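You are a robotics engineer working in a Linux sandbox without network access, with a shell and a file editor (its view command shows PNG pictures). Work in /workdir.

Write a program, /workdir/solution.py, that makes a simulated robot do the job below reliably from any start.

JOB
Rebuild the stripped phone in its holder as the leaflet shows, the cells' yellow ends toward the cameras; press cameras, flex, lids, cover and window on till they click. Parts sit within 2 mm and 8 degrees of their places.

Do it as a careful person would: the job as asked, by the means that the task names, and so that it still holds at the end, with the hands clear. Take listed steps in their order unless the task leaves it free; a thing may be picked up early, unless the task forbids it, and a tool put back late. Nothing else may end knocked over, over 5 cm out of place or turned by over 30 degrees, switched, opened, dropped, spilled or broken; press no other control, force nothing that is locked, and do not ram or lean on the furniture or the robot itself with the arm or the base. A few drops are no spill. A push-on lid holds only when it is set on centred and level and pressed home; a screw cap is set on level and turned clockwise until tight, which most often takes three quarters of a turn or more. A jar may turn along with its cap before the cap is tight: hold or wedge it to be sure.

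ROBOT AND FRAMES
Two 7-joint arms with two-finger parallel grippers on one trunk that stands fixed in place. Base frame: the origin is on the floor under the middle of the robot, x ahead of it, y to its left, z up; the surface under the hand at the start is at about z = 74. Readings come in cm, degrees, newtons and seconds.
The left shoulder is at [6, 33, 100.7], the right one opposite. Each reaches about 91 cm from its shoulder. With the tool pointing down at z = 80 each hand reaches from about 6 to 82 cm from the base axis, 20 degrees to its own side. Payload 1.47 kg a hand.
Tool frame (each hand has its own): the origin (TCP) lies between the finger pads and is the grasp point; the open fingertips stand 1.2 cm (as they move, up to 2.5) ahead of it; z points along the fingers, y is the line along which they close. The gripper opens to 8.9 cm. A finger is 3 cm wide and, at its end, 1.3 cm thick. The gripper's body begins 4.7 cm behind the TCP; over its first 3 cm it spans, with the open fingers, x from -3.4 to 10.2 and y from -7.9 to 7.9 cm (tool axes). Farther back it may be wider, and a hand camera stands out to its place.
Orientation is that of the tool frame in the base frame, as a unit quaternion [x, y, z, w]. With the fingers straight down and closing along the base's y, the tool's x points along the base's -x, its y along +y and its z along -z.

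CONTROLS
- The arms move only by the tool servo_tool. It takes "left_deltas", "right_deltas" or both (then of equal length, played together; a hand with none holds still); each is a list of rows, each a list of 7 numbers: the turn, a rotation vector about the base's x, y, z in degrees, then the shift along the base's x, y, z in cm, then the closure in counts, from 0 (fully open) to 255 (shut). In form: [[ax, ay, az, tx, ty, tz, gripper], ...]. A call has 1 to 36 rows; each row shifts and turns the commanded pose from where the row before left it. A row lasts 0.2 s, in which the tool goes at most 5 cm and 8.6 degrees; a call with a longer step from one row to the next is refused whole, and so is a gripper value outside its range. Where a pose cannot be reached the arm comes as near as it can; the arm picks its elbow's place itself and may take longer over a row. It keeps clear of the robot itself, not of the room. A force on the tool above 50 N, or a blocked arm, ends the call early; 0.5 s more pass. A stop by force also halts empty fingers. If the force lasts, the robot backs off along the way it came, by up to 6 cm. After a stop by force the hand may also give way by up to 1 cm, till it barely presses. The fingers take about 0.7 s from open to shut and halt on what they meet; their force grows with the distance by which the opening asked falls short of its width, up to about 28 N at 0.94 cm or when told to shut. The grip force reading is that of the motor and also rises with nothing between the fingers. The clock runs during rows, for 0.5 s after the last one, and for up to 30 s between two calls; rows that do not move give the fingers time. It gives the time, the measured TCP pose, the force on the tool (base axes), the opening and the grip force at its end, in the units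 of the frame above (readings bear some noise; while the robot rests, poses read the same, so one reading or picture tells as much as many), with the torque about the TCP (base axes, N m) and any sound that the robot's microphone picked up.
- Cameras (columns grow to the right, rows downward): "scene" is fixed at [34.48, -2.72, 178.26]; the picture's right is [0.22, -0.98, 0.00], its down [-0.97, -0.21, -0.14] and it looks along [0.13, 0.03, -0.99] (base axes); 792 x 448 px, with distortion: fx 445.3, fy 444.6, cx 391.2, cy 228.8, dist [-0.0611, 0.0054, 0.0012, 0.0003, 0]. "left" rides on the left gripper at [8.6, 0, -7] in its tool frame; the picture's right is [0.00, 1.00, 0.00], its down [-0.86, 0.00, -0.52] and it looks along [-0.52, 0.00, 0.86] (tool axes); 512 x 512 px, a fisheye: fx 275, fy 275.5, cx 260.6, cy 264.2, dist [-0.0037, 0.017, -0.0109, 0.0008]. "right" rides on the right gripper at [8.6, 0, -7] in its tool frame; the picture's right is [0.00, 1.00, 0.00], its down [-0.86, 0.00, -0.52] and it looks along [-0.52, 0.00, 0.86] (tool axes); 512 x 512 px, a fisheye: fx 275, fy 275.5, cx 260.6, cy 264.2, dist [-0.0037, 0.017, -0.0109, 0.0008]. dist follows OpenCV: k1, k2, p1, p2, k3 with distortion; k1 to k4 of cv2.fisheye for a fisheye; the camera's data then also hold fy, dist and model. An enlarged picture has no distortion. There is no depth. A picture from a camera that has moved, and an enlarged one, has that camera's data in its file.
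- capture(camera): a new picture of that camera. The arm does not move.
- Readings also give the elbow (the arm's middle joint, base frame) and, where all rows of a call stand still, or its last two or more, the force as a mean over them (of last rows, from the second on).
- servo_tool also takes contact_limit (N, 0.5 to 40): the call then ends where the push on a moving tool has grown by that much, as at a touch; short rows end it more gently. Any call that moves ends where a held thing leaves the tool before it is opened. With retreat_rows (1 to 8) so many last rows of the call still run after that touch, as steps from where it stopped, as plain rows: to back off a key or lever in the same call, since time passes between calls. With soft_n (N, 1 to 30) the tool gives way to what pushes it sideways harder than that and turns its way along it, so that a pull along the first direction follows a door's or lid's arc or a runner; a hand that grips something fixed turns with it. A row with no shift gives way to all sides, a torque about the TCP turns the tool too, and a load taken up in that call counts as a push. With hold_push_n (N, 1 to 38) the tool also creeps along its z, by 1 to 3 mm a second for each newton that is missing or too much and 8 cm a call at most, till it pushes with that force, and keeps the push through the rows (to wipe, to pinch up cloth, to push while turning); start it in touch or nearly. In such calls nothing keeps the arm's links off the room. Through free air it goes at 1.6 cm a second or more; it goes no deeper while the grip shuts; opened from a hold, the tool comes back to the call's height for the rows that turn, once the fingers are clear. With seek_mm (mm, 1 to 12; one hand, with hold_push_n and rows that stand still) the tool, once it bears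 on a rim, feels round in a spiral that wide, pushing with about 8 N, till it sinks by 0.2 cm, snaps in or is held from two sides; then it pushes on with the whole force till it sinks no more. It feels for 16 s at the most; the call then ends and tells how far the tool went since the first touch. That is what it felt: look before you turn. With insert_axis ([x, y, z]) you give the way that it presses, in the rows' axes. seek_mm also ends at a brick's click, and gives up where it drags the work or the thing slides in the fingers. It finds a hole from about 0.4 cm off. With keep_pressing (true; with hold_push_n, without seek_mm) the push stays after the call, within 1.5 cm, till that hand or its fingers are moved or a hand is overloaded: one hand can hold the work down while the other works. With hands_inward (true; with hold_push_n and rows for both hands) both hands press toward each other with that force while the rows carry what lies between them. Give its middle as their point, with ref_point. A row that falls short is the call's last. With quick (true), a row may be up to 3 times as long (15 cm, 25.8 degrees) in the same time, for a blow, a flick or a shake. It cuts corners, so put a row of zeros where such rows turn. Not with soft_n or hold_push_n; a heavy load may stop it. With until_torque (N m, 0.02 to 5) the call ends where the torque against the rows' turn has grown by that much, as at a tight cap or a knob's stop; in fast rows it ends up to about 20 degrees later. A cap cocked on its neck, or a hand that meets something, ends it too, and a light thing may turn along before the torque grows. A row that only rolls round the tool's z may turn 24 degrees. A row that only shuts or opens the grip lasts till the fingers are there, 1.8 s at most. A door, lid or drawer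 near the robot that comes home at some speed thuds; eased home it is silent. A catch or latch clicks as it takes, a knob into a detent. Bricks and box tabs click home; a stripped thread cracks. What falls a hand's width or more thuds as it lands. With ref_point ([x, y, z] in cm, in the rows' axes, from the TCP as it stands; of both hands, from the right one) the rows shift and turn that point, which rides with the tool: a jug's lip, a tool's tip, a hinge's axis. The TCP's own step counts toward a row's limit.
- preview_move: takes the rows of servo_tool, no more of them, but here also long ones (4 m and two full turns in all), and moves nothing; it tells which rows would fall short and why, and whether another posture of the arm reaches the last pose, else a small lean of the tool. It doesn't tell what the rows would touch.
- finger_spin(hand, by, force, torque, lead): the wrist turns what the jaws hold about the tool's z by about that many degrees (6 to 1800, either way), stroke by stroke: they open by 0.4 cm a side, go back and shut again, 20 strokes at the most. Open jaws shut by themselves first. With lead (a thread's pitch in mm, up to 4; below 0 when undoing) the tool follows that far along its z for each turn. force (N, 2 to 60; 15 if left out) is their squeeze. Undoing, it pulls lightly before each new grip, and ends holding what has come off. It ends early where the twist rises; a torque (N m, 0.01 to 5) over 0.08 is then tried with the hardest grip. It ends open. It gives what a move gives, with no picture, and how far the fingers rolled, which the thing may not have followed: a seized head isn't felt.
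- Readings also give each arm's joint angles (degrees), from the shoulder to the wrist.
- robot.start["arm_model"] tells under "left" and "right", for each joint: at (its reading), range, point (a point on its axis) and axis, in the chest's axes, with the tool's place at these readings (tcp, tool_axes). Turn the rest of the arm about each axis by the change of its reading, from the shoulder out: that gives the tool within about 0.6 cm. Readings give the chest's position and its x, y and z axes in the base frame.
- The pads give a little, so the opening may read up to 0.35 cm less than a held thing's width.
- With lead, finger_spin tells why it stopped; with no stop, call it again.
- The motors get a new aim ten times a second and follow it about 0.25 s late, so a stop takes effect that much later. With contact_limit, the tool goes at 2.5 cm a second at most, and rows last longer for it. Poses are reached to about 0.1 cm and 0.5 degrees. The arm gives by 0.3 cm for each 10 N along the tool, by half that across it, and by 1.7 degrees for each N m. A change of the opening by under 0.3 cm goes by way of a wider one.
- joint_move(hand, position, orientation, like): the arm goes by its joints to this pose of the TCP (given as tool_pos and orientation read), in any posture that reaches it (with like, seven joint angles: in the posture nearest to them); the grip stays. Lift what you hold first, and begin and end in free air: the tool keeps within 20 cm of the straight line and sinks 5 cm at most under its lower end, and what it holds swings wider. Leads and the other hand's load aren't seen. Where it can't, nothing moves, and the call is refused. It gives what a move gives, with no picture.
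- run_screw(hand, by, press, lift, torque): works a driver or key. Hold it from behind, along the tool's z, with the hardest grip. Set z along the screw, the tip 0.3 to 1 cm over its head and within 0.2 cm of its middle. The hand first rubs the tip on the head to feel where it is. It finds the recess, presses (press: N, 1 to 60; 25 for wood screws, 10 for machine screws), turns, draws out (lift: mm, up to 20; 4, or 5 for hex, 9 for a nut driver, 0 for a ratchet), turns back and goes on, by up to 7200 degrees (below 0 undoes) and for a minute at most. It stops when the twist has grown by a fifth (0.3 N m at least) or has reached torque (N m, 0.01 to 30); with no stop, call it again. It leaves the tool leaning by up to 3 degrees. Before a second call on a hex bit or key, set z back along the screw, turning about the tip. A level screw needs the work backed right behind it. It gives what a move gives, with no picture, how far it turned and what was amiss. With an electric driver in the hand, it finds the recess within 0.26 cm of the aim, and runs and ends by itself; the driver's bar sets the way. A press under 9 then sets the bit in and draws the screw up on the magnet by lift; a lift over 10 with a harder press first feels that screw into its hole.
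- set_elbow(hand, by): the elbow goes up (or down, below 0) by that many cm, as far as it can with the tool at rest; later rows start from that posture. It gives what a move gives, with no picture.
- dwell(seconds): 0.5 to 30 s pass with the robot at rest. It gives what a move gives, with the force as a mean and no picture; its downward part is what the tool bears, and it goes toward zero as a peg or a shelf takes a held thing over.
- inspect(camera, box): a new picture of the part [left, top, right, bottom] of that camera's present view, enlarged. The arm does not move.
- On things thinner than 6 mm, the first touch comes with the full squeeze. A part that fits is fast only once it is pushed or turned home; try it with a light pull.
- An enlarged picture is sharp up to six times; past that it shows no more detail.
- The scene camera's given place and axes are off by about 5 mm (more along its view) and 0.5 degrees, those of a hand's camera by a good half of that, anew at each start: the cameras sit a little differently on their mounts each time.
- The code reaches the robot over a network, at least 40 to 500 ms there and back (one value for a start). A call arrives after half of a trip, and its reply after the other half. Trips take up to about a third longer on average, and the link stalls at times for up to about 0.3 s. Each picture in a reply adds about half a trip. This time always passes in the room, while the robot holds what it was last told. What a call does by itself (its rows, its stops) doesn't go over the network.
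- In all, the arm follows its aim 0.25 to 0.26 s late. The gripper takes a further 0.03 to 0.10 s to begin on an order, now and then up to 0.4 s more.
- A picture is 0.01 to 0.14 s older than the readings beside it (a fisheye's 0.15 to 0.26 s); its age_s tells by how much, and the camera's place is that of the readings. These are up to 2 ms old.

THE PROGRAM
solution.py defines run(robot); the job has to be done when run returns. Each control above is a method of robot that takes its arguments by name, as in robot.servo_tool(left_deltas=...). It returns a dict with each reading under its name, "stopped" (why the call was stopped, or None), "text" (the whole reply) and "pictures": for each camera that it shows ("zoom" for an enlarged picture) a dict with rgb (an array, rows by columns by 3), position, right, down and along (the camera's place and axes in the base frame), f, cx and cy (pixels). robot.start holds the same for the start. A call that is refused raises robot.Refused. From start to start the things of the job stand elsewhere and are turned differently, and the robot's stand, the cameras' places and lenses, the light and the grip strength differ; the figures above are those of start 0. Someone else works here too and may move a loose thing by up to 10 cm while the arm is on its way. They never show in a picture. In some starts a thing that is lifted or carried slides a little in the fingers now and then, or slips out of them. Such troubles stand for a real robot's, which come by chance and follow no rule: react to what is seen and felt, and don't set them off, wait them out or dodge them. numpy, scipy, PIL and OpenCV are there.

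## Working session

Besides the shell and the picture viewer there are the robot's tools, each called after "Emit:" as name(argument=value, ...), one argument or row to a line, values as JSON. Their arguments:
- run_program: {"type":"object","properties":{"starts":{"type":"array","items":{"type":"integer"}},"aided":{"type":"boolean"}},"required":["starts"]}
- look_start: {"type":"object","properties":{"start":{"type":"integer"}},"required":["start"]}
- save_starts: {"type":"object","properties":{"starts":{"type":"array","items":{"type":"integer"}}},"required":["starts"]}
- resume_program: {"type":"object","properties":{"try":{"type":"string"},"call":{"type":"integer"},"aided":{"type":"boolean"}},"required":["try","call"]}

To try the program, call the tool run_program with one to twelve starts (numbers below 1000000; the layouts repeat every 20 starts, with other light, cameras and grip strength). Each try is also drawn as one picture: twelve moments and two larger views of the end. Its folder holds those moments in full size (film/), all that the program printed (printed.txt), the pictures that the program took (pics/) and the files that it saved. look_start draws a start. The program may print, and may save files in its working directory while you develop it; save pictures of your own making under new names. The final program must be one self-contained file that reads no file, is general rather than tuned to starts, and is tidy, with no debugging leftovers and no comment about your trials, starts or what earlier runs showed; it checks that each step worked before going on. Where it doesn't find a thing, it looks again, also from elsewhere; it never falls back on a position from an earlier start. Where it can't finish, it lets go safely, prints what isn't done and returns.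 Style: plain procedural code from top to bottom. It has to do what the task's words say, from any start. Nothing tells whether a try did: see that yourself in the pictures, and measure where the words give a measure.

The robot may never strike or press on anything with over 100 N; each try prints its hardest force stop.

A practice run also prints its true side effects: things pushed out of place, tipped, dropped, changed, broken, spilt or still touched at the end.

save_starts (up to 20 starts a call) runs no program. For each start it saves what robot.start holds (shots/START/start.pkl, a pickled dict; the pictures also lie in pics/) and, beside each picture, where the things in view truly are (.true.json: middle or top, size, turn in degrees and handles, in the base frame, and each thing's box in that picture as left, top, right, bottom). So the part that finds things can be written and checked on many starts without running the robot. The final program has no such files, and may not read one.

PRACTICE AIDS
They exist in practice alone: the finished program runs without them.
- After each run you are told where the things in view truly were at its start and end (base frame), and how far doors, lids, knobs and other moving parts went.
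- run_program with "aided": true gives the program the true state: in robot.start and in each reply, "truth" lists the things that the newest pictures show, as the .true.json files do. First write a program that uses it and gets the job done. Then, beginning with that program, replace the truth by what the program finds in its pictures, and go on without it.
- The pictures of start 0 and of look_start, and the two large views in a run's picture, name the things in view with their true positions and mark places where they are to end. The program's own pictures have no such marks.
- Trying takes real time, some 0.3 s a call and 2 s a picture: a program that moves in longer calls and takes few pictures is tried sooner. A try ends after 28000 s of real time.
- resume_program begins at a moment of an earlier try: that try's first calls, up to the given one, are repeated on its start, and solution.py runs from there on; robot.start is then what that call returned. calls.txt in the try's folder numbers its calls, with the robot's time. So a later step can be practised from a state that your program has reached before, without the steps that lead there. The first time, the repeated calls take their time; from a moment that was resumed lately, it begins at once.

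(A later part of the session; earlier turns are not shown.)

```bash
cd /workdir && sed -n 100,118p runs/026_start79/trace.txt | cut -c1-200; grep -h "head pan" runs/02*/trace.txt | cut -c1-120; ls -la runs/*/tape.pkl | wc -l; ls -la runs/02*/tape.pkl | head -30; df -h /workdir | tail -1; ls tmp | wc -l; ls shots | wc -l
```

```text
#452 sight_held [ 0.02 -0.04  0.48] y29.9 t0.7 slid 0.01 0.81
#458 sight_seated motor [-0.01  0.01  0.04] y-0.6 t1.1 0.96
#458 settle SETTLED motor True
#460 measure True loudspeaker [48.12  7.29 74.01] y111.9 t0.0 flat | up 0.95 z0.0 t1 TRUE [48.1, 7.2, 74.3] top 74.50 y112 t0
#468 take loudspeaker left take 0 put 180 off 0.38 w 1.4 room 0.50/0.00 depth 0.45 gap 0.45 lean 0 slant 0 => [-0.27  0.   -2.55] y-0.1 t0.7 w 1.41 depth 0.45
#472 sight_held [ 0.19 -0.01  0.69] y-179.9 t0.7 slid 0.01 0.81
#474 sight_held [-0.02 -0.08  0.68] y-179.9 t0.5 slid 0.01 0.82
#476 sight_held [-0.05  0.02  0.66] y-179.9 t0.5 slid 0.01 0.81
#478 sight_held [-0.02  0.    0.46] y-179.9 t0.7 slid 0.01 0.81
#484 sight_seated loudspeaker [0.01 0.   0.02] y1.0 t1.3 0.87
#484 settle SETTLED loudspeaker True
   REFUSED it found no way there; nothing moved
   REFUSED it found no way there; nothing moved
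#491 measure True flex [ 43.39 -23.98  74.01] y60.6 t0.0 flat | up 0.99 z-0.0 t1 TRUE [43.3, -24.0, 74.3] top 74.50 y60 t0
#500 take flex right take 180 put 180 off 0.00 w 1.0 room 0.55/0.13 depth 0.45 gap 0.32 lean 0 slant 0 => [ 0.03 -0.   -2.52] y180.0 t0.1 w 1.00 depth 0.51
#505 sight_held [0.04 0.02 0.74] y0.3 t0.4 slid 0.02 0.80
#507 sight_held [-0.07  0.01  0.62] y-0.3 t1.1 slid 0.04 0.78
#509 sight_held [ 0.01 -0.09  0.62] y-0.2 t0.3 slid 0.01 0.80
#511 sight_held [0.01 0.03 0.62] y0.3 t0.3 slid 0.01 0.81
   #1 joint_move head pan, tilt: [-24.5, 58.5]
   #2 joint_move head pan, tilt: [-24.5, 58.5]
   #4 joint_move head pan, tilt: [-24.5, 58.5]
   #5 servo_tool head pan, tilt: [-24.5, 58.5]
   #8 joint_move head pan, tilt: [-24.5, 58.5]
   #9 joint_move head pan, tilt: [-24.5, 58.5]
   #10 servo_tool head pan, tilt: [-24.5, 58.5]
   #13 joint_move head pan, tilt: [-24.5, 58.5]
   #14 joint_move head pan, tilt: [-24.5, 58.5]
   #15 joint_move head pan, tilt: [-24.5, 58.5]
   #17 joint_move head pan, tilt: [-24.5, 58.5]
   #19 joint_move head pan, tilt: [-24.5, 58.5]
   #20 joint_move head pan, tilt: [-24.5, 58.5]
   #21 servo_tool head pan, tilt: [-24.5, 58.5]
   #24 joint_move head pan, tilt: [-24.5, 58.5]
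   #25 servo_tool head pan, tilt: [-24.5, 58.5]
   #28 joint_move head pan, tilt: [-24.5, 58.5]
   #29 joint_move head pan, tilt: [-24.5, 58.5]
   #31 joint_move head pan, tilt: [-24.5, 58.5]
   #33 joint_move head pan, tilt: [-24.5, 58.5]
   #35 joint_move head pan, tilt: [-24.5, 58.5]
   #36 joint_move head pan, tilt: [-24.5, 58.5]
   #37 joint_move head pan, tilt: [-24.5, 58.5]
   #39 joint_move head pan, tilt: [-24.5, 58.5]
   #41 joint_move head pan, tilt: [-24.5, 58.5]
   #43 joint_move head pan, tilt: [-24.5, 58.5]
   #44 joint_move head pan, tilt: [-24.5, 58.5]
   #45 joint_move head pan, tilt: [-24.5, 58.5]
   #47 joint_move head pan, tilt: [-24.5, 58.5]
   #48 joint_move head pan, tilt: [-24.5, 58.5]
   #49 joint_move head pan, tilt: [-24.5, 58.5]
   #51 joint_move head pan, tilt: [-24.5, 58.5]
   #53 joint_move head pan, tilt: [-24.5, 58.5]
   #55 joint_move head pan, tilt: [-24.5, 58.5]
   #57 joint_move head pan, tilt: [-24.5, 58.5]
   #59 joint_move head pan, tilt: [-24.5, 58.5]
   #61 joint_move head pan, tilt: [-24.5, 58.5]
   #63 joint_move head pan, tilt: [-24.5, 58.5]
   #65 joint_move head pan, tilt: [-24.5, 58.5]
   #67 joint_move head pan, tilt: [-24.5, 58.5]
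   #69 joint_move head pan, tilt: [-24.5, 58.5]
   #71 joint_move head pan, tilt: [-24.5, 58.5]
   #73 joint_move head pan, tilt: [-24.5, 58.5]
   #74 servo_tool head pan, tilt: [-24.5, 58.5]
   #75 servo_tool head pan, tilt: [-24.5, 58.5]
   #77 servo_tool head pan, tilt: [-24.5, 58.5]
   #78 servo_tool head pan, tilt: [-24.5, 58.5]
   #79 servo_tool head pan, tilt: [-24.5, 58.5]
   #80 servo_tool head pan, tilt: [-24.5, 58.5]
   #81 servo_tool head pan, tilt: [-24.5, 58.5]
   #82 joint_move head pan, tilt: [-24.5, 58.5]
   #83 servo_tool head pan, tilt: [-24.5, 58.5]
   #85 servo_tool head pan, tilt: [-24.5, 58.5]
   #86 servo_tool head pan, tilt: [-24.5, 58.5]
   #87 servo_tool head pan, tilt: [-24.5, 58.5]
   #88 joint_move head pan, tilt: [-24.5, 58.5]
   #89 joint_move head pan, tilt: [-24.5, 58.5]
   #90 joint_move head pan, tilt: [-24.5, 58.5]
   #92 joint_move head pan, tilt: [-24.5, 58.5]
   #93 servo_tool head pan, tilt: [-24.5, 58.5]
   #95 servo_tool head pan, tilt: [-24.5, 58.5]
   #96 servo_tool head pan, tilt: [-24.5, 58.5]
   #98 servo_tool head pan, tilt: [-24.5, 58.5]
   #100 servo_tool head pan, tilt: [-24.5, 58.5]
   #101 servo_tool head pan, tilt: [-24.5, 58.5]
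   #103 servo_tool head pan, tilt: [-24.5, 58.5]
   #104 joint_move head pan, tilt: [-24.5, 58.5]
   #105 servo_tool head pan, tilt: [-24.5, 58.5]
   #107 servo_tool head pan, tilt: [-24.5, 58.5]
   #109 servo_tool head pan, tilt: [-24.5, 58.5]
   #111 servo_tool head pan, tilt: [-24.5, 58.5]
   #115 servo_tool head pan, tilt: [-24.5, 58.5]
   #116 servo_tool head pan, tilt: [-24.5, 58.5]
   #117 servo_tool head pan, tilt: [-24.5, 58.5]
   #118 servo_tool head pan, tilt: [-24.5, 58.5]
   #120 joint_move head pan, tilt: [-24.5, 58.5]
   #122 joint_move head pan, tilt: [-24.5, 58.5]
   #124 servo_tool head pan, tilt: [-24.5, 58.5]
   #125 servo_tool head pan, tilt: [-24.5, 58.5]
   #127 servo_tool head pan, tilt: [-24.5, 58.5]
   #129 servo_tool head pan, tilt: [-24.5, 58.5]
   #130 servo_tool head pan, tilt: [-24.5, 58.5]
   #132 servo_tool head pan, tilt: [-24.5, 58.5]
   #133 joint_move head pan, tilt: [-24.5, 58.5]
   #134 servo_tool head pan, tilt: [-24.5, 58.5]
   #136 servo_tool head pan, tilt: [-24.5, 58.5]
   #138 servo_tool head pan, tilt: [-24.5, 58.5]
   #140 servo_tool head pan, tilt: [-24.5, 58.5]
   #142 servo_tool head pan, tilt: [-24.5, 58.5]
   #144 servo_tool head pan, tilt: [-24.5, 58.5]
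   #146 servo_tool head pan, tilt: [-24.5, 58.5]
   #150 servo_tool head pan, tilt: [-24.5, 58.5]
   #152 servo_tool head pan, tilt: [-24.5, 58.5]
   #154 servo_tool head pan, tilt: [-24.5, 58.5]
   #156 servo_tool head pan, tilt: [-24.5, 58.5]
   #160 servo_tool head pan, tilt: [-24.5, 58.5]
   #161 servo_tool head pan, tilt: [-24.5, 58.5]
   #162 servo_tool head pan, tilt: [-24.5, 58.5]
   #163 servo_tool head pan, tilt: [-24.5, 58.5]
   #165 joint_move head pan, tilt: [-24.5, 58.5]
   #167 joint_move head pan, tilt: [-24.5, 58.5]
   #169 servo_tool head pan, tilt: [-24.5, 58.5]
   #170 servo_tool head pan, tilt: [-24.5, 58.5]
   #172 servo_tool head pan, tilt: [-24.5, 58.5]
   #174 servo_tool head pan, tilt: [-24.5, 58.5]
   #175 servo_tool head pan, tilt: [-24.5, 58.5]
   #177 servo_tool head pan, tilt: [-24.5, 58.5]
   #178 joint_move head pan, tilt: [-24.5, 58.5]
   #179 servo_tool head pan, tilt: [-24.5, 58.5]
   #181 servo_tool head pan, tilt: [-24.5, 58.5]
   #183 servo_tool head pan, tilt: [-24.5, 58.5]
   #185 servo_tool head pan, tilt: [-24.5, 58.5]
   #187 servo_tool head pan, tilt: [-24.5, 58.5]
   #191 servo_tool head pan, tilt: [-24.5, 58.5]
   #195 servo_tool head pan, tilt: [-24.5, 58.5]
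   #196 servo_tool head pan, tilt: [-24.5, 58.5]
   #197 servo_tool head pan, tilt: [-24.5, 58.5]
   #198 servo_tool head pan, tilt: [-24.5, 58.5]
   #200 joint_move head pan, tilt: [-24.5, 58.5]
   #202 joint_move head pan, tilt: [-24.5, 58.5]
   #203 servo_tool head pan, tilt: [-24.5, 58.5]
   #204 servo_tool head pan, tilt: [-24.5, 58.5]
   #205 servo_tool head pan, tilt: [-24.5, 58.5] | heard: snap | stopped in row 19: TOUCH
   #206 servo_tool head pan, tilt: [-24.5, 58.5]
   #207 servo_tool head pan, tilt: [-24.5, 58.5]
   #209 joint_move head pan, tilt: [-24.5, 58.5]
   #211 joint_move head pan, tilt: [-24.5, 58.5]
   #213 servo_tool head pan, tilt: [-24.5, 58.5]
   #214 servo_tool head pan, tilt: [-24.5, 58.5]
   #216 servo_tool head pan, tilt: [-24.5, 58.5]
   #218 servo_tool head pan, tilt: [-24.5, 58.5]
   #219 servo_tool head pan, tilt: [-24.5, 58.5]
   #221 servo_tool head pan, tilt: [-24.5, 58.5]
   #222 joint_move head pan, tilt: [-24.5, 58.5]
   #223 servo_tool head pan, tilt: [-24.5, 58.5]
   #227 servo_tool head pan, tilt: [-24.5, 58.5]
   #228 servo_tool head pan, tilt: [-24.5, 58.5]
   #229 servo_tool head pan, tilt: [-24.5, 58.5]
   #230 servo_tool head pan, tilt: [-24.5, 58.5]
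   #232 joint_move head pan, tilt: [-24.5, 58.5]
   #234 joint_move head pan, tilt: [-24.5, 58.5]
   #236 servo_tool head pan, tilt: [-24.5, 58.5]
   #237 servo_tool head pan, tilt: [-24.5, 58.5]
   #239 servo_tool head pan, tilt: [-24.5, 58.5]
   #241 servo_tool head pan, tilt: [-24.5, 58.5]
   #242 servo_tool head pan, tilt: [-24.5, 58.5]
   #244 servo_tool head pan, tilt: [-24.5, 58.5]
   #245 joint_move head pan, tilt: [-24.5, 58.5]
   #246 joint_move head pan, tilt: [-24.5, 58.5]
   #247 servo_tool head pan, tilt: [-24.5, 58.5]
   #249 servo_tool head pan, tilt: [-24.5, 58.5]
   #253 servo_tool head pan, tilt: [-24.5, 58.5]
   #254 servo_tool head pan, tilt: [-24.5, 58.5]
   #255 servo_tool head pan, tilt: [-24.5, 58.5]
   #256 servo_tool head pan, tilt: [-24.5, 58.5]
   #258 joint_move head pan, tilt: [-24.5, 58.5]
   #259 joint_move head pan, tilt: [-24.5, 58.5]
   #261 joint_move head pan, tilt: [-24.5, 58.5]
   #262 joint_move head pan, tilt: [-24.5, 58.5]
   #263 joint_move head pan, tilt: [-24.5, 58.5]
   #265 servo_tool head pan, tilt: [-24.5, 58.5]
   #266 servo_tool head pan, tilt: [-24.5, 58.5]
   #268 servo_tool head pan, tilt: [-24.5, 58.5]
   #270 servo_tool head pan, tilt: [-24.5, 58.5]
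   #271 servo_tool head pan, tilt: [-24.5, 58.5]
   #273 servo_tool head pan, tilt: [-24.5, 58.5]
   #274 joint_move head pan, tilt: [-24.5, 58.5]
   #275 joint_move head pan, tilt: [-24.5, 58.5]
   #276 servo_tool head pan, tilt: [-24.5, 58.5]
   #278 servo_tool head pan, tilt: [-24.5, 58.5]
   #282 servo_tool head pan, tilt: [-24.5, 58.5]
   #284 servo_tool head pan, tilt: [-24.5, 58.5]
   #286 servo_tool head pan, tilt: [-24.5, 58.5]
   #288 servo_tool head pan, tilt: [-24.5, 58.5]
   #292 servo_tool head pan, tilt: [-24.5, 58.5]
   #293 servo_tool head pan, tilt: [-24.5, 58.5]
   #294 servo_tool head pan, tilt: [-24.5, 58.5]
   #295 servo_tool head pan, tilt: [-24.5, 58.5]
   #297 joint_move head pan, tilt: [-24.5, 58.5]
   #299 joint_move head pan, tilt: [-24.5, 58.5]
   #301 servo_tool head pan, tilt: [-24.5, 58.5]
   #302 servo_tool head pan, tilt: [-24.5, 58.5]
   #304 servo_tool head pan, tilt: [-24.5, 58.5]
   #306 servo_tool head pan, tilt: [-24.5, 58.5]
   #307 servo_tool head pan, tilt: [-24.5, 58.5]
   #308 servo_tool head pan, tilt: [-24.5, 58.5]
   #310 servo_tool head pan, tilt: [-24.5, 58.5]
   #311 joint_move head pan, tilt: [-24.5, 58.5]
   #312 servo_tool head pan, tilt: [-24.5, 58.5]
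   #314 servo_tool head pan, tilt: [-24.5, 58.5]
   #316 servo_tool head pan, tilt: [-24.5, 58.5] | heard: snap | stopped in row 8: TOUCH
   #318 servo_tool head pan, tilt: [-24.5, 58.5] | heard: pop
   #319 servo_tool head pan, tilt: [-24.5, 58.5]
   #320 servo_tool head pan, tilt: [-24.5, 58.5]
   #321 servo_tool head pan, tilt: [-24.5, 58.5]
   #323 joint_move head pan, tilt: [-24.5, 58.5]
   #325 joint_move head pan, tilt: [-24.5, 58.5]
   #326 servo_tool head pan, tilt: [-24.5, 58.5]
   #327 servo_tool head pan, tilt: [-24.5, 58.5]
   #328 servo_tool head pan, tilt: [-24.5, 58.5] | heard: snap | stopped in row 17: TOUCH
   #329 servo_tool head pan, tilt: [-24.5, 58.5]
   #330 servo_tool head pan, tilt: [-24.5, 58.5]
   #332 joint_move head pan, tilt: [-24.5, 58.5]
   #334 joint_move head pan, tilt: [-24.5, 58.5]
   #336 servo_tool head pan, tilt: [-24.5, 58.5]
   #337 servo_tool head pan, tilt: [-24.5, 58.5]
   #339 servo_tool head pan, tilt: [-24.5, 58.5]
   #341 servo_tool head pan, tilt: [-24.5, 58.5]
   #342 servo_tool head pan, tilt: [-24.5, 58.5]
   #343 servo_tool head pan, tilt: [-24.5, 58.5]
   #345 servo_tool head pan, tilt: [-24.5, 58.5]
   #346 joint_move head pan, tilt: [-24.5, 58.5]
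   #347 servo_tool head pan, tilt: [-24.5, 58.5]
   #349 servo_tool head pan, tilt: [-24.5, 58.5]
   #353 servo_tool head pan, tilt: [-24.5, 58.5]
   #354 servo_tool head pan, tilt: [-24.5, 58.5]
   #355 servo_tool head pan, tilt: [-24.5, 58.5]
   #357 joint_move head pan, tilt: [-24.5, 58.5]
   #359 joint_move head pan, tilt: [-24.5, 58.5]
   #360 servo_tool head pan, tilt: [-24.5, 58.5]
   #361 servo_tool head pan, tilt: [-24.5, 58.5]
   #362 servo_tool head pan, tilt: [-24.5, 58.5] | heard: snap | stopped in row 17: TOUCH
   #363 servo_tool head pan, tilt: [-24.5, 58.5]
   #364 servo_tool head pan, tilt: [-24.5, 58.5]
   #366 joint_move head pan, tilt: [-24.5, 58.5]
   #368 joint_move head pan, tilt: [-24.5, 58.5]
   #369 joint_move head pan, tilt: [-24.5, 58.5]
   #371 servo_tool head pan, tilt: [-24.5, 58.5]
   #372 servo_tool head pan, tilt: [-24.5, 58.5]
   #374 servo_tool head pan, tilt: [-24.5, 58.5]
   #376 servo_tool head pan, tilt: [-24.5, 58.5]
   #377 servo_tool head pan, tilt: [-24.5, 58.5]
   #379 servo_tool head pan, tilt: [-24.5, 58.5]
   #380 joint_move head pan, tilt: [-24.5, 58.5]
   #381 servo_tool head pan, tilt: [-24.5, 58.5]
   #383 servo_tool head pan, tilt: [-24.5, 58.5]
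   #387 servo_tool head pan, tilt: [-24.5, 58.5]
   #389 servo_tool head pan, tilt: [-24.5, 58.5]
   #393 servo_tool head pan, tilt: [-24.5, 58.5]
   #394 servo_tool head pan, tilt: [-24.5, 58.5]
   #395 servo_tool head pan, tilt: [-24.5, 58.5]
   #397 joint_move head pan, tilt: [-24.5, 58.5]
   #398 joint_move head pan, tilt: [-24.5, 58.5]
   #400 joint_move head pan, tilt: [-24.5, 58.5]
   #402 servo_tool head pan, tilt: [-24.5, 58.5]
   #403 servo_tool head pan, tilt: [-24.5, 58.5]
   #405 servo_tool head pan, tilt: [-24.5, 58.5]
   #407 servo_tool head pan, tilt: [-24.5, 58.5]
   #408 servo_tool head pan, tilt: [-24.5, 58.5]
   #410 servo_tool head pan, tilt: [-24.5, 58.5]
   #411 joint_move head pan, tilt: [-24.5, 58.5]
   #412 joint_move head pan, tilt: [-24.5, 58.5]
   #413 servo_tool head pan, tilt: [-24.5, 58.5]
   #415 servo_tool head pan, tilt: [-24.5, 58.5]
   #417 servo_tool head pan, tilt: [-24.5, 58.5]
   #419 servo_tool head pan, tilt: [-24.5, 58.5]
   #423 servo_tool head pan, tilt: [-24.5, 58.5]
   #424 servo_tool head pan, tilt: [-24.5, 58.5]
   #425 servo_tool head pan, tilt: [-24.5, 58.5]
   #427 joint_move head pan, tilt: [-24.5, 58.5]
   #428 joint_move head pan, tilt: [-24.5, 58.5]
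   #430 joint_move head pan, tilt: [-24.5, 58.5]
   #431 joint_move head pan, tilt: [-24.5, 58.5]
   #432 servo_tool head pan, tilt: [-24.5, 58.5]
   #433 servo_tool head pan, tilt: [-24.5, 58.5]
   #435 servo_tool head pan, tilt: [-24.5, 58.5]
   #436 servo_tool head pan, tilt: [-24.5, 58.5]
   #438 joint_move head pan, tilt: [-24.5, 58.5]
   #439 joint_move head pan, tilt: [-24.5, 58.5]
   #441 joint_move head pan, tilt: [-24.5, 58.5]
   #442 joint_move head pan, tilt: [-24.5, 58.5]
   #443 servo_tool head pan, tilt: [-24.5, 58.5]
   #444 servo_tool head pan, tilt: [-24.5, 58.5]
   #446 servo_tool head pan, tilt: [-24.5, 58.5]
   #447 servo_tool head pan, tilt: [-24.5, 58.5]
   #448 servo_tool head pan, tilt: [-24.5, 58.5]
   #449 servo_tool head pan, tilt: [-24.5, 58.5]
   #451 joint_move head pan, tilt: [-24.5, 58.5]
   #452 joint_move head pan, tilt: [-24.5, 58.5]
   #454 joint_move head pan, tilt: [-24.5, 58.5]
   #455 joint_move head pan, tilt: [-24.5, 58.5]
   #456 joint_move head pan, tilt: [-24.5, 58.5]
   #458 servo_tool head pan, tilt: [-24.5, 58.5]
   #459 servo_tool head pan, tilt: [-24.5, 58.5]
   #461 servo_tool head pan, tilt: [-24.5, 58.5]
   #463 servo_tool head pan, tilt: [-24.5, 58.5]
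   #464 servo_tool head pan, tilt: [-24.5, 58.5]
   #466 servo_tool head pan, tilt: [-24.5, 58.5]
   #467 joint_move head pan, tilt: [-24.5, 58.5]
   #468 joint_move head pan, tilt: [-24.5, 58.5]
   #469 servo_tool head pan, tilt: [-24.5, 58.5]
   #471 servo_tool head pan, tilt: [-24.5, 58.5]
   #473 servo_tool head pan, tilt: [-24.5, 58.5]
   #475 servo_tool head pan, tilt: [-24.5, 58.5]
   #477 servo_tool head pan, tilt: [-24.5, 58.5]
   #479 servo_tool head pan, tilt: [-24.5, 58.5]
   #481 servo_tool head pan, tilt: [-24.5, 58.5]
   #483 servo_tool head pan, tilt: [-24.5, 58.5]
   #485 servo_tool head pan, tilt: [-24.5, 58.5]
   #488 servo_tool head pan, tilt: [-24.5, 58.5]
   #490 servo_tool head pan, tilt: [-24.5, 58.5]
   #494 servo_tool head pan, tilt: [-24.5, 58.5]
   #495 servo_tool head pan, tilt: [-24.5, 58.5]
   #496 servo_tool head pan, tilt: [-24.5, 58.5]
   #498 joint_move head pan, tilt: [-24.5, 58.5]
   #500 joint_move head pan, tilt: [-24.5, 58.5]
   #501 servo_tool head pan, tilt: [-24.5, 58.5]
   #502 servo_tool head pan, tilt: [-24.5, 58.5]
   #503 servo_tool head pan, tilt: [-24.5, 58.5] | heard: snap | stopped in row 17: TOUCH
   #504 servo_tool head pan, tilt: [-24.5, 58.5]
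   #505 joint_move head pan, tilt: [-24.5, 58.5]
   #506 servo_tool head pan, tilt: [-24.5, 58.5]
   #507 servo_tool head pan, tilt: [-24.5, 58.5]
   #509 servo_tool head pan, tilt: [-24.5, 58.5]
   #510 joint_move head pan, tilt: [-24.5, 58.5]
   #511 servo_tool head pan, tilt: [-24.5, 58.5]
   #512 servo_tool head pan, tilt: [-24.5, 58.5]
   #514 servo_tool head pan, tilt: [-24.5, 58.5]
   #515 servo_tool head pan, tilt: [-24.5, 58.5]
   #517 joint_move head pan, tilt: [-24.5, 58.5]
   #518 joint_move head pan, tilt: [-24.5, 58.5]
   #520 joint_move head pan, tilt: [-24.5, 58.5]
   #521 servo_tool head pan, tilt: [-24.5, 58.5]
   #522 servo_tool head pan, tilt: [-24.5, 58.5]
   #524 servo_tool head pan, tilt: [-24.5, 58.5]
   #525 joint_move head pan, tilt: [-24.5, 58.5]
   #526 servo_tool head pan, tilt: [-24.5, 58.5]
   #527 servo_tool head pan, tilt: [-24.5, 58.5]
   #529 servo_tool head pan, tilt: [-24.5, 58.5]
   #530 joint_move head pan, tilt: [-24.5, 58.5]
   #531 servo_tool head pan, tilt: [-24.5, 58.5]
   #532 servo_tool head pan, tilt: [-24.5, 58.5]
   #534 servo_tool head pan, tilt: [-24.5, 58.5]
   #535 servo_tool head pan, tilt: [-24.5, 58.5]
   #537 joint_move head pan, tilt: [-24.5, 58.5]
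   #538 joint_move head pan, tilt: [-24.5, 58.5]
   #540 joint_move head pan, tilt: [-24.5, 58.5]
   #542 servo_tool head pan, tilt: [-24.5, 58.5]
   #543 servo_tool head pan, tilt: [-24.5, 58.5]
   #545 servo_tool head pan, tilt: [-24.5, 58.5]
   #547 servo_tool head pan, tilt: [-24.5, 58.5]
   #548 servo_tool head pan, tilt: [-24.5, 58.5]
   #550 servo_tool head pan, tilt: [-24.5, 58.5]
   #551 joint_move head pan, tilt: [-24.5, 58.5]
   #552 servo_tool head pan, tilt: [-24.5, 58.5]
   #554 servo_tool head pan, tilt: [-24.5, 58.5]
   #558 servo_tool head pan, tilt: [-24.5, 58.5]
   #559 servo_tool head pan, tilt: [-24.5, 58.5]
   #560 servo_tool head pan, tilt: [-24.5, 58.5]
   #562 joint_move head pan, tilt: [-24.5, 58.5]
   #563 joint_move head pan, tilt: [-24.5, 58.5]
   #565 joint_move head pan, tilt: [-24.5, 58.5]
   #566 joint_move head pan, tilt: [-24.5, 58.5]
   #567 joint_move head pan, tilt: [-24.5, 58.5]
   #569 joint_move head pan, tilt: [-24.5, 58.5]
   #570 joint_move head pan, tilt: [-24.5, 58.5]
   #571 joint_move head pan, tilt: [-24.5, 58.5]
   #573 joint_move head pan, tilt: [-24.5, 58.5]
   #574 joint_move head pan, tilt: [-24.5, 58.5]
   #576 joint_move head pan, tilt: [-24.5, 58.5]
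   #577 joint_move head pan, tilt: [-24.5, 58.5]
   #578 servo_tool head pan, tilt: [-24.5, 58.5]
   #579 servo_tool head pan, tilt: [-24.5, 58.5]
   #581 servo_tool head pan, tilt: [-24.5, 58.5]
   #582 servo_tool head pan, tilt: [-24.5, 58.5]
   #583 servo_tool head pan, tilt: [-24.5, 58.5]
   #584 servo_tool head pan, tilt: [-24.5, 58.5]
   #585 joint_move head pan, tilt: [-24.5, 58.5]
   #586 joint_move head pan, tilt: [-24.5, 58.5]
   #587 joint_move head pan, tilt: [-24.5, 58.5]
   #588 servo_tool head pan, tilt: [-24.5, 58.5]
   #590 servo_tool head pan, tilt: [-24.5, 58.5]
   #591 servo_tool head pan, tilt: [-24.5, 58.5]
   #592 servo_tool head pan, tilt: [-24.5, 58.5]
   #593 joint_move head pan, tilt: [-24.5, 58.5]
   #594 servo_tool head pan, tilt: [-24.5, 58.5]
   #596 servo_tool head pan, tilt: [-24.5, 58.5]
   #597 servo_tool head pan, tilt: [-24.5, 58.5]
   #599 servo_tool head pan, tilt: [-24.5, 58.5]
   #601 servo_tool head pan, tilt: [-24.5, 58.5]
   #602 servo_tool head pan, tilt: [-24.5, 58.5]
   #604 servo_tool head pan, tilt: [-24.5, 58.5]
   #605 joint_move head pan, tilt: [-24.5, 58.5]
   #606 joint_move head pan, tilt: [-24.5, 58.5]
   #607 joint_move head pan, tilt: [-24.5, 58.5]
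   #608 servo_tool head pan, tilt: [-24.5, 58.5]
   #610 servo_tool head pan, tilt: [-24.5, 58.5]
   #614 servo_tool head pan, tilt: [-24.5, 58.5]
   #615 servo_tool head pan, tilt: [-24.5, 58.5]
   #616 servo_tool head pan, tilt: [-24.5, 58.5]
   #618 joint_move head pan, tilt: [-24.5, 58.5]
   #619 joint_move head pan, tilt: [-24.5, 58.5]
   #621 joint_move head pan, tilt: [-24.5, 58.5]
   #622 joint_move head pan, tilt: [-24.5, 58.5]
   #623 servo_tool head pan, tilt: [-24.5, 58.5]
   #624 servo_tool head pan, tilt: [-24.5, 58.5]
   #625 servo_tool head pan, tilt: [-24.5, 58.5] | heard: snap | stopped in row 18: TOUCH
   #626 servo_tool head pan, tilt: [-24.5, 58.5]
   #627 servo_tool head pan, tilt: [-24.5, 58.5]
   #629 joint_move head pan, tilt: [-24.5, 58.5]
   #630 joint_move head pan, tilt: [-24.5, 58.5]
   #632 joint_move head pan, tilt: [-24.5, 58.5]
   #633 joint_move head pan, tilt: [-24.5, 58.5]
   #635 joint_move head pan, tilt: [-24.5, 58.5]
   #636 servo_tool head pan, tilt: [-24.5, 58.5]
   #637 servo_tool head pan, tilt: [-24.5, 58.5]
   #639 servo_tool head pan, tilt: [-24.5, 58.5]
   #641 servo_tool head pan, tilt: [-24.5, 58.5]
   #642 servo_tool head pan, tilt: [-24.5, 58.5]
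   #644 servo_tool head pan, tilt: [-24.5, 58.5]
   #645 joint_move head pan, tilt: [-24.5, 58.5]
   #646 servo_tool head pan, tilt: [-24.5, 58.5]
   #648 servo_tool head pan, tilt: [-24.5, 58.5]
   #650 servo_tool head pan, tilt: [-24.5, 58.5]
   #652 servo_tool head pan, tilt: [-24.5, 58.5]
   #654 servo_tool head pan, tilt: [-24.5, 58.5]
   #658 servo_tool head pan, tilt: [-24.5, 58.5]
   #659 servo_tool head pan, tilt: [-24.5, 58.5]
   #660 servo_tool head pan, tilt: [-24.5, 58.5]
   #662 joint_move head pan, tilt: [-24.5, 58.5]
   #664 joint_move head pan, tilt: [-24.5, 58.5]
   #665 servo_tool head pan, tilt: [-24.5, 58.5]
   #666 servo_tool head pan, tilt: [-24.5, 58.5]
   #667 servo_tool head pan, tilt: [-24.5, 58.5] | heard: snap | stopped in row 19: TOUCH
   #668 servo_tool head pan, tilt: [-24.5, 58.5]
   #669 servo_tool head pan, tilt: [-24.5, 58.5]
   #671 joint_move head pan, tilt: [-24.5, 58.5]
   #673 joint_move head pan, tilt: [-24.5, 58.5]
   #675 servo_tool head pan, tilt: [-24.5, 58.5]
   #676 servo_tool head pan, tilt: [-24.5, 58.5]
   #678 servo_tool head pan, tilt: [-24.5, 58.5]
   #680 servo_tool head pan, tilt: [-24.5, 58.5]
   #681 servo_tool head pan, tilt: [-24.5, 58.5]
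   #682 servo_tool head pan, tilt: [-24.5, 58.5]
   #684 servo_tool head pan, tilt: [-24.5, 58.5]
   #685 joint_move head pan, tilt: [-24.5, 58.5]
   #686 servo_tool head pan, tilt: [-24.5, 58.5]
   #688 servo_tool head pan, tilt: [-24.5, 58.5]
   #690 servo_tool head pan, tilt: [-24.5, 58.5]
   #694 servo_tool head pan, tilt: [-24.5, 58.5]
   #695 servo_tool head pan, tilt: [-24.5, 58.5]
   #696 servo_tool head pan, tilt: [-24.5, 58.5]
   #697 servo_tool head pan, tilt: [-24.5, 58.5]
   #699 joint_move head pan, tilt: [-24.5, 58.5]
   #701 joint_move head pan, tilt: [-24.5, 58.5]
   #702 servo_tool head pan, tilt: [-24.5, 58.5]
   #703 servo_tool head pan, tilt: [-24.5, 58.5]
   #704 servo_tool head pan, tilt: [-24.5, 58.5] | heard: snap | stopped in row 18: TOUCH
   #705 servo_tool head pan, tilt: [-24.5, 58.5]
   #706 joint_move head pan, tilt: [-24.5, 58.5]
   #707 servo_tool head pan, tilt: [-24.5, 58.5]
   #708 servo_tool head pan, tilt: [-24.5, 58.5]
   #710 servo_tool head pan, tilt: [-24.5, 58.5]
   #711 joint_move head pan, tilt: [-24.5, 58.5]
   #712 servo_tool head pan, tilt: [-24.5, 58.5]
   #713 servo_tool head pan, tilt: [-24.5, 58.5]
   #715 servo_tool head pan, tilt: [-24.5, 58.5]
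   #716 servo_tool head pan, tilt: [-24.5, 58.5]
   #718 joint_move head pan, tilt: [-24.5, 58.5]
   #719 joint_move head pan, tilt: [-24.5, 58.5]
   #721 joint_move head pan, tilt: [-24.5, 58.5]
   #723 servo_tool head pan, tilt: [-24.5, 58.5]
   #724 servo_tool head pan, tilt: [-24.5, 58.5]
   #726 servo_tool head pan, tilt: [-24.5, 58.5]
   #728 servo_tool head pan, tilt: [-24.5, 58.5]
   #729 servo_tool head pan, tilt: [-24.5, 58.5]
   #731 servo_tool head pan, tilt: [-24.5, 58.5]
   #732 joint_move head pan, tilt: [-24.5, 58.5]
   #733 joint_move head pan, tilt: [-24.5, 58.5]
   #734 servo_tool head pan, tilt: [-24.5, 58.5]
   #738 servo_tool head pan, tilt: [-24.5, 58.5]
   #739 servo_tool head pan, tilt: [-24.5, 58.5]
   #740 servo_tool head pan, tilt: [-24.5, 58.5]
   #742 joint_move head pan, tilt: [-24.5, 58.5]
   #744 joint_move head pan, tilt: [-24.5, 58.5]
   #745 servo_tool head pan, tilt: [-24.5, 58.5]
   #746 servo_tool head pan, tilt: [-24.5, 58.5]
   #747 servo_tool head pan, tilt: [-24.5, 58.5] | heard: snap | stopped in row 19: TOUCH
   #748 servo_tool head pan, tilt: [-24.5, 58.5]
   #749 servo_tool head pan, tilt: [-24.5, 58.5]
   #751 joint_move head pan, tilt: [-24.5, 58.5]
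   #753 joint_move head pan, tilt: [-24.5, 58.5]
   #754 joint_move head pan, tilt: [-24.5, 58.5]
30
-rw-r--r-- 1 agent agent 23732011 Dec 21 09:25 runs/021_start8/tape.pkl
-rw-r--r-- 1 agent agent 21752223 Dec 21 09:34 runs/022_start50/tape.pkl
-rw-r--r-- 1 agent agent 27122009 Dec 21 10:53 runs/023_start0/tape.pkl
-rw-r--r-- 1 agent agent 31549877 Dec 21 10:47 runs/023_start1/tape.pkl
-rw-r--r-- 1 agent agent 27651080 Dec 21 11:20 runs/023_start12/tape.pkl
-rw-r--r-- 1 agent agent 27677834 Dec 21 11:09 runs/023_start13/tape.pkl
-rw-r--r-- 1 agent agent 25998124 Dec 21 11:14 runs/023_start4/tape.pkl
-rw-r--r-- 1 agent agent 32101071 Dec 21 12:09 runs/024_start0/tape.pkl
-rw-r--r-- 1 agent agent 39068333 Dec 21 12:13 runs/024_start12/tape.pkl
-rw-r--r-- 1 agent agent 40714973 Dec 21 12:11 runs/024_start19/tape.pkl
-rw-r--r-- 1 agent agent 34327658 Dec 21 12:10 runs/024_start2/tape.pkl
-rw-r--r-- 1 agent agent 26436878 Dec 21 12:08 runs/024_start4/tape.pkl
-rw-r--r-- 1 agent agent 34493225 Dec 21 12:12 runs/024_start8/tape.pkl
-rw-r--r-- 1 agent agent 12825340 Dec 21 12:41 runs/025_start1/tape.pkl
-rw-r--r-- 1 agent agent 12435238 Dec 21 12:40 runs/025_start10/tape.pkl
-rw-r--r-- 1 agent agent 10858495 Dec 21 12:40 runs/025_start11/tape.pkl
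-rw-r--r-- 1 agent agent 10609022 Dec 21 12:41 runs/025_start16/tape.pkl
-rw-r--r-- 1 agent agent 10920529 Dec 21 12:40 runs/025_start18/tape.pkl
-rw-r--r-- 1 agent agent 12607915 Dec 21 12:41 runs/025_start19/tape.pkl
-rw-r--r-- 1 agent agent 10922298 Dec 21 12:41 runs/025_start6/tape.pkl
-rw-r--r-- 1 agent agent 10767548 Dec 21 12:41 runs/025_start7/tape.pkl
-rw-r--r-- 1 agent agent 13173359 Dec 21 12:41 runs/025_start9/tape.pkl
/dev/vda        252G  3.2G   79G   4% /
33
20
```

```bash
cd /workdir && cat calls.py pics.py pics2.py rp.py ed.py; cat src/d_fit.py
```

```text
import pickle,sys,numpy as np
np.set_printoptions(precision=2,suppress=True,linewidth=200)
L=pickle.load(open(sys.argv[1]+'/tape.pkl','rb'))['log']
for n in range(int(sys.argv[2]),int(sys.argv[3])+1):
    e=L[n-1]; r=e['r']; kw=e['kw']
    if 'refused' in r: print(n,e['name'],'refused'); continue
    if e['name']=='servo_tool':
        h='left' if 'left_deltas' in kw else 'right'; d=np.array(kw[h+'_deltas'])
        print(n,h[0],'servo',len(d),d[:,3:6].sum(0),'ask %.2f'%(8.89*(1-d[-1,6]/255)),'t %.1f'%r['t'],np.array(r[h+'_tool_pos']),'w',r[h+'_width'],'F',r[h+'_wrist_force'],r[h+'_finger_force'],'STOP' if r['stopped'] else '',r.get('heard') or '')
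    elif e['name']=='joint_move':
        h=kw['hand']; print(n,h[0],'joint',np.array(kw['position']),'t %.1f'%r['t'],np.array(r[h+'_tool_pos']),'w',r[h+'_width'],str(r['stopped'])[:30] if r['stopped'] else '',r.get('heard') or '')
    else: print(n,e['name'])
# pics.py run size n1 n2 ... : the taped pictures of those calls (turned so that the fingers are on top)
import pickle,sys,cv2,numpy as np
ims=[];size=int(sys.argv[1])
for a in sys.argv[2:]:
    if a.startswith('0'): L=pickle.load(open('runs/'+a+'/tape.pkl','rb'))['log']; nm=a[9:]; continue
    n=int(a)
    while L[n-1]['name']!='inspect': n-=1
    im=cv2.imdecode(L[n-1]['r']['pictures']['zoom']['rgb'],1)[::-1,::-1,::-1]
    im=cv2.resize(im,(size,size),interpolation=cv2.INTER_AREA); cv2.putText(im,'%s #%d'%(nm,n),(3,14),0,.5,(0,255,255),1); ims.append(im)
k=min(len(ims),1700//size)
while len(ims)%k: ims.append(ims[0]*0)
cv2.imwrite('tmp/m.png',np.vstack([np.hstack(ims[i:i+k]) for i in range(0,len(ims),k)]))
import sys,pickle,cv2,numpy as np
size=int(sys.argv[1]); ims=[]
for a in sys.argv[2:]:
    d,ns=a.split(':'); L=pickle.load(open(f'runs/{d}/tape.pkl','rb'))['log']
    for n in map(int,ns.split(',')):
        while L[n-1]['name']!='inspect': n-=1
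        im=cv2.imdecode(L[n-1]['r']['pictures']['zoom']['rgb'],1)[::-1,::-1,::-1]
        im=cv2.resize(im,(size,size),interpolation=cv2.INTER_AREA); cv2.putText(im,f'{d.split("start")[1]} #{n}',(3,14),0,.45,(0,255,255),1); ims.append(im)
k=min(len(ims),1700//size)
while len(ims)%k: ims.append(ims[0]*0)
cv2.imwrite('tmp/m.png',np.vstack([np.hstack(ims[i:i+k]) for i in range(0,len(ims),k)]))
# replay a run with hooks:  exec(open('rp.py').read()); rp(dir, own=True, hooks=...)
import sys,os
def rp(d,own=True,upto=None,setup=None):
    G={}
    exec(compile(open(d+'/solution.py' if own else '/workdir/solution.py').read(),'solution.py','exec'),G)
    G['VIEWS']=[]
    f=G['picture_of']
    def pic(job,hand,box):
        v=f(job,hand,box); G['JOB']=job; G['VIEWS'].append((len(G['_T'].log),dict(v,rgb=v['rgb'].clip(0,255).astype('u1'),aim=hand['aim'].copy(),name=hand['name'],filled=list(job['filled'])))); return v
    G['picture_of']=pic
    if setup: setup(G)
    G['main'](None,d,upto)
    G['V']={n:v for n,v in G['VIEWS']}
    return G
def sub(p, old, new):
    p='/workdir/src/'+p+'.py' if '/' not in p else p
    s=open(p).read(); assert s.count(old)==1, (p, old, s.count(old)); open(p,'w').write(s.replace(old,new))
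def between(p, start, end, new):
    p='/workdir/src/'+p+'.py'
    s=open(p).read(); a=s.index(start); b=s.index(end,a+1) if end else len(s); open(p,'w').write(s[:a]+new+s[b:])
# ---------------------------------------------------------------------------------------------
# Measuring a pose in a picture
# ---------------------------------------------------------------------------------------------
# A view is a dict: rgb (balanced on the table's colour), the camera's pose, f, the centre, the
# hand's pose, and boxes round its fingers.

FINE = np.array([0.15, 0.1, 0.06, 0.04, 0.03])      # how far to look for an edge, round by round


def project(view, points):
    """The pixels of the points, and how many pixels a cm is there."""
    local = (np.asarray(points, float) - view["pose"][:3, 3]) @ view["pose"][:3, :3]
    scale = view["f"] / np.maximum(local[..., 2], 1e-3)
    return local[..., :2] * scale[..., None] + view["centre"], scale


def in_picture(view, pixels, margin=2):
    return ((pixels > margin) & (pixels < np.array(view["rgb"].shape[1::-1]) - 1 - margin)).all(-1)


def sample(image, pixels):
    pixels = pixels.astype(np.float32)
    return cv2.remap(image, pixels[..., 0], pixels[..., 1], cv2.INTER_LINEAR, borderMode=cv2.BORDER_REPLICATE)


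def visible_edges(view, edges, pose, blocks, solids):
    """Those of a thing's edge samples that the view shows when the thing is at the pose."""
    placed = moved_edges(edges, pose)
    eye = view["pose"][:3, 3]
    sight = unit(eye - placed[:, 0])
    shown = ((placed[:, 3] * sight).sum(1) > 0.03) & ((placed[:, 4] * sight).sum(1) <= 0)
    shown &= in_picture(view, project(view, placed[:, 0])[0], 4)
    shown[shown] = ~hidden(placed[shown, 0], eye, solids_of(blocks, pose, -0.02) + view["fingers"] + list(solids))
    return edges[shown]


def find_edges(view, placed, reach):
    """Look across each edge sample, up to reach cm, for the picture's edge. Gives the pixels
    found, the directions looked along and the strength of what was found."""
    pixels, scale = project(view, placed[:, 0])
    along = unit(project(view, placed[:, 0] + 0.01 * placed[:, 1])[0] - pixels)
    across = along[:, ::-1] * (1, -1)
    across *= np.sign(((project(view, placed[:, 0] + 0.01 * placed[:, 2])[0] - pixels) * across).sum(1))[:, None]
    span = max(reach * np.median(scale), 2.0)
    step = max(0.5, span / 14)
    offsets = np.arange(-int(span / step) - 2, int(span / step) + 3) * step
    line = pixels[:, None] + offsets[:, None] * across[:, None]
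    side = along[:, None] * np.clip(0.02 * np.median(scale), 0.6, 2.0)
    profile = sum(sample(view["rgb"], line + k * side) for k in (-1, 0, 1)) / 3
    slope = ndimage.gaussian_filter1d(profile, max(0.8, 0.8 / step), axis=1, order=1, mode="nearest") / step
    known = np.abs(placed[:, 5]).sum(1) > 0
    strength = np.where(known[:, None], (slope * placed[:, None, 5]).sum(2), np.linalg.norm(slope, axis=2))
    peak = (strength[:, 1:-1] >= strength[:, :-2]) & (strength[:, 1:-1] > strength[:, 2:])
    merit = peak * np.sqrt(np.maximum(strength[:, 1:-1], 0)) * np.exp(-0.7 * (offsets[1:-1] / span) ** 2)
    best, row = merit.argmax(1) + 1, np.arange(len(placed))
    a, b, c = strength[row, best - 1], strength[row, best], strength[row, best + 1]
    offset = offsets[best] + step * np.clip((a - c) / (2 * (a - 2 * b + c) - 1e-9), -0.5, 0.5)
    return pixels + offset[:, None] * across, across, np.where(merit.max(1) > 0, b * max(step, 1.0), 0)


def pull_of(view, shown, pose, edge, reach, faint):
    """What a view's edges ask of the pose, as normal equations, and how well each sample agrees."""
    found, across, strength = edge
    points = apply(pose, shown[:, 0])
    pixels, scale = project(view, points)
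    miss = ((found - pixels) * across).sum(1) / scale
    back = -((pixels - view["centre"]) * across).sum(1) / view["f"]
    pull = np.c_[across, back] @ view["pose"][:3, :3].T
    slopes = np.c_[pull, np.radians(np.cross(points - pose[:3, 3], pull))]
    trust, spread = strength ** 2 / (strength ** 2 + faint ** 2), np.maximum(reach / 3, 0.4 / scale)
    weight = trust / (1 + (miss / spread) ** 2) * 20 / len(shown) / np.maximum(spread / 2, 0.01) ** 2
    agreement = trust * np.exp(-0.5 * (miss / np.maximum(0.025, 0.8 / scale)) ** 2)
    return slopes.T * weight @ slopes, slopes.T @ (weight * miss), agreement.mean()


def fit(views, edges, blocks, pose, doubt, reaches, solids=(), prior=None, faint=3.0):
    """Move the pose till the edges lie on those of the views. doubt is how far it may be from the
    prior: three lengths and three angles, in the base's axes. An edge as weak as faint counts
    half. Gives the pose and the share of the visible edges that the views bear out."""
    prior, stiff, share = pose if prior is None else prior, 1 / np.square(doubt), 0.0
    for reach in reaches:
        shown = [(view, visible_edges(view, edges, pose, blocks, solids)) for view in views]
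        shown = [(view, own, find_edges(view, moved_edges(own, pose), reach)) for view, own in shown if len(own) >= 8]
        if not shown:
            return pose, 0.0
        for _ in range(3):
            matrices, vectors, shares = zip(*(pull_of(view, own, pose, edge, reach, faint) for view, own, edge in shown))
            off = np.r_[prior[:3, 3] - pose[:3, 3], turn_of(prior @ inverse(pose))]
            change = np.linalg.solve(sum(matrices) + np.diag(stiff), sum(vectors) + stiff * off)
            pose, share = pose_at(pose[:3, 3] + change[:3], axes=turn(change[3:]) @ pose[:3, :3]), np.mean(shares)
    return pose, share


def fit_among(views, edges, blocks, pose, doubt, solids, shifts):
    """Fit where other edges run close by: from each of the shifts, and keep the best."""
    fits = [fit(views, edges, blocks, shifted(pose, shift), doubt, FINE[1:4], solids, pose, faint=10.0) for shift in shifts]
    return fit(views, edges, blocks, max(fits, key=lambda found: found[1])[0], doubt, FINE[2:], solids, pose)
```

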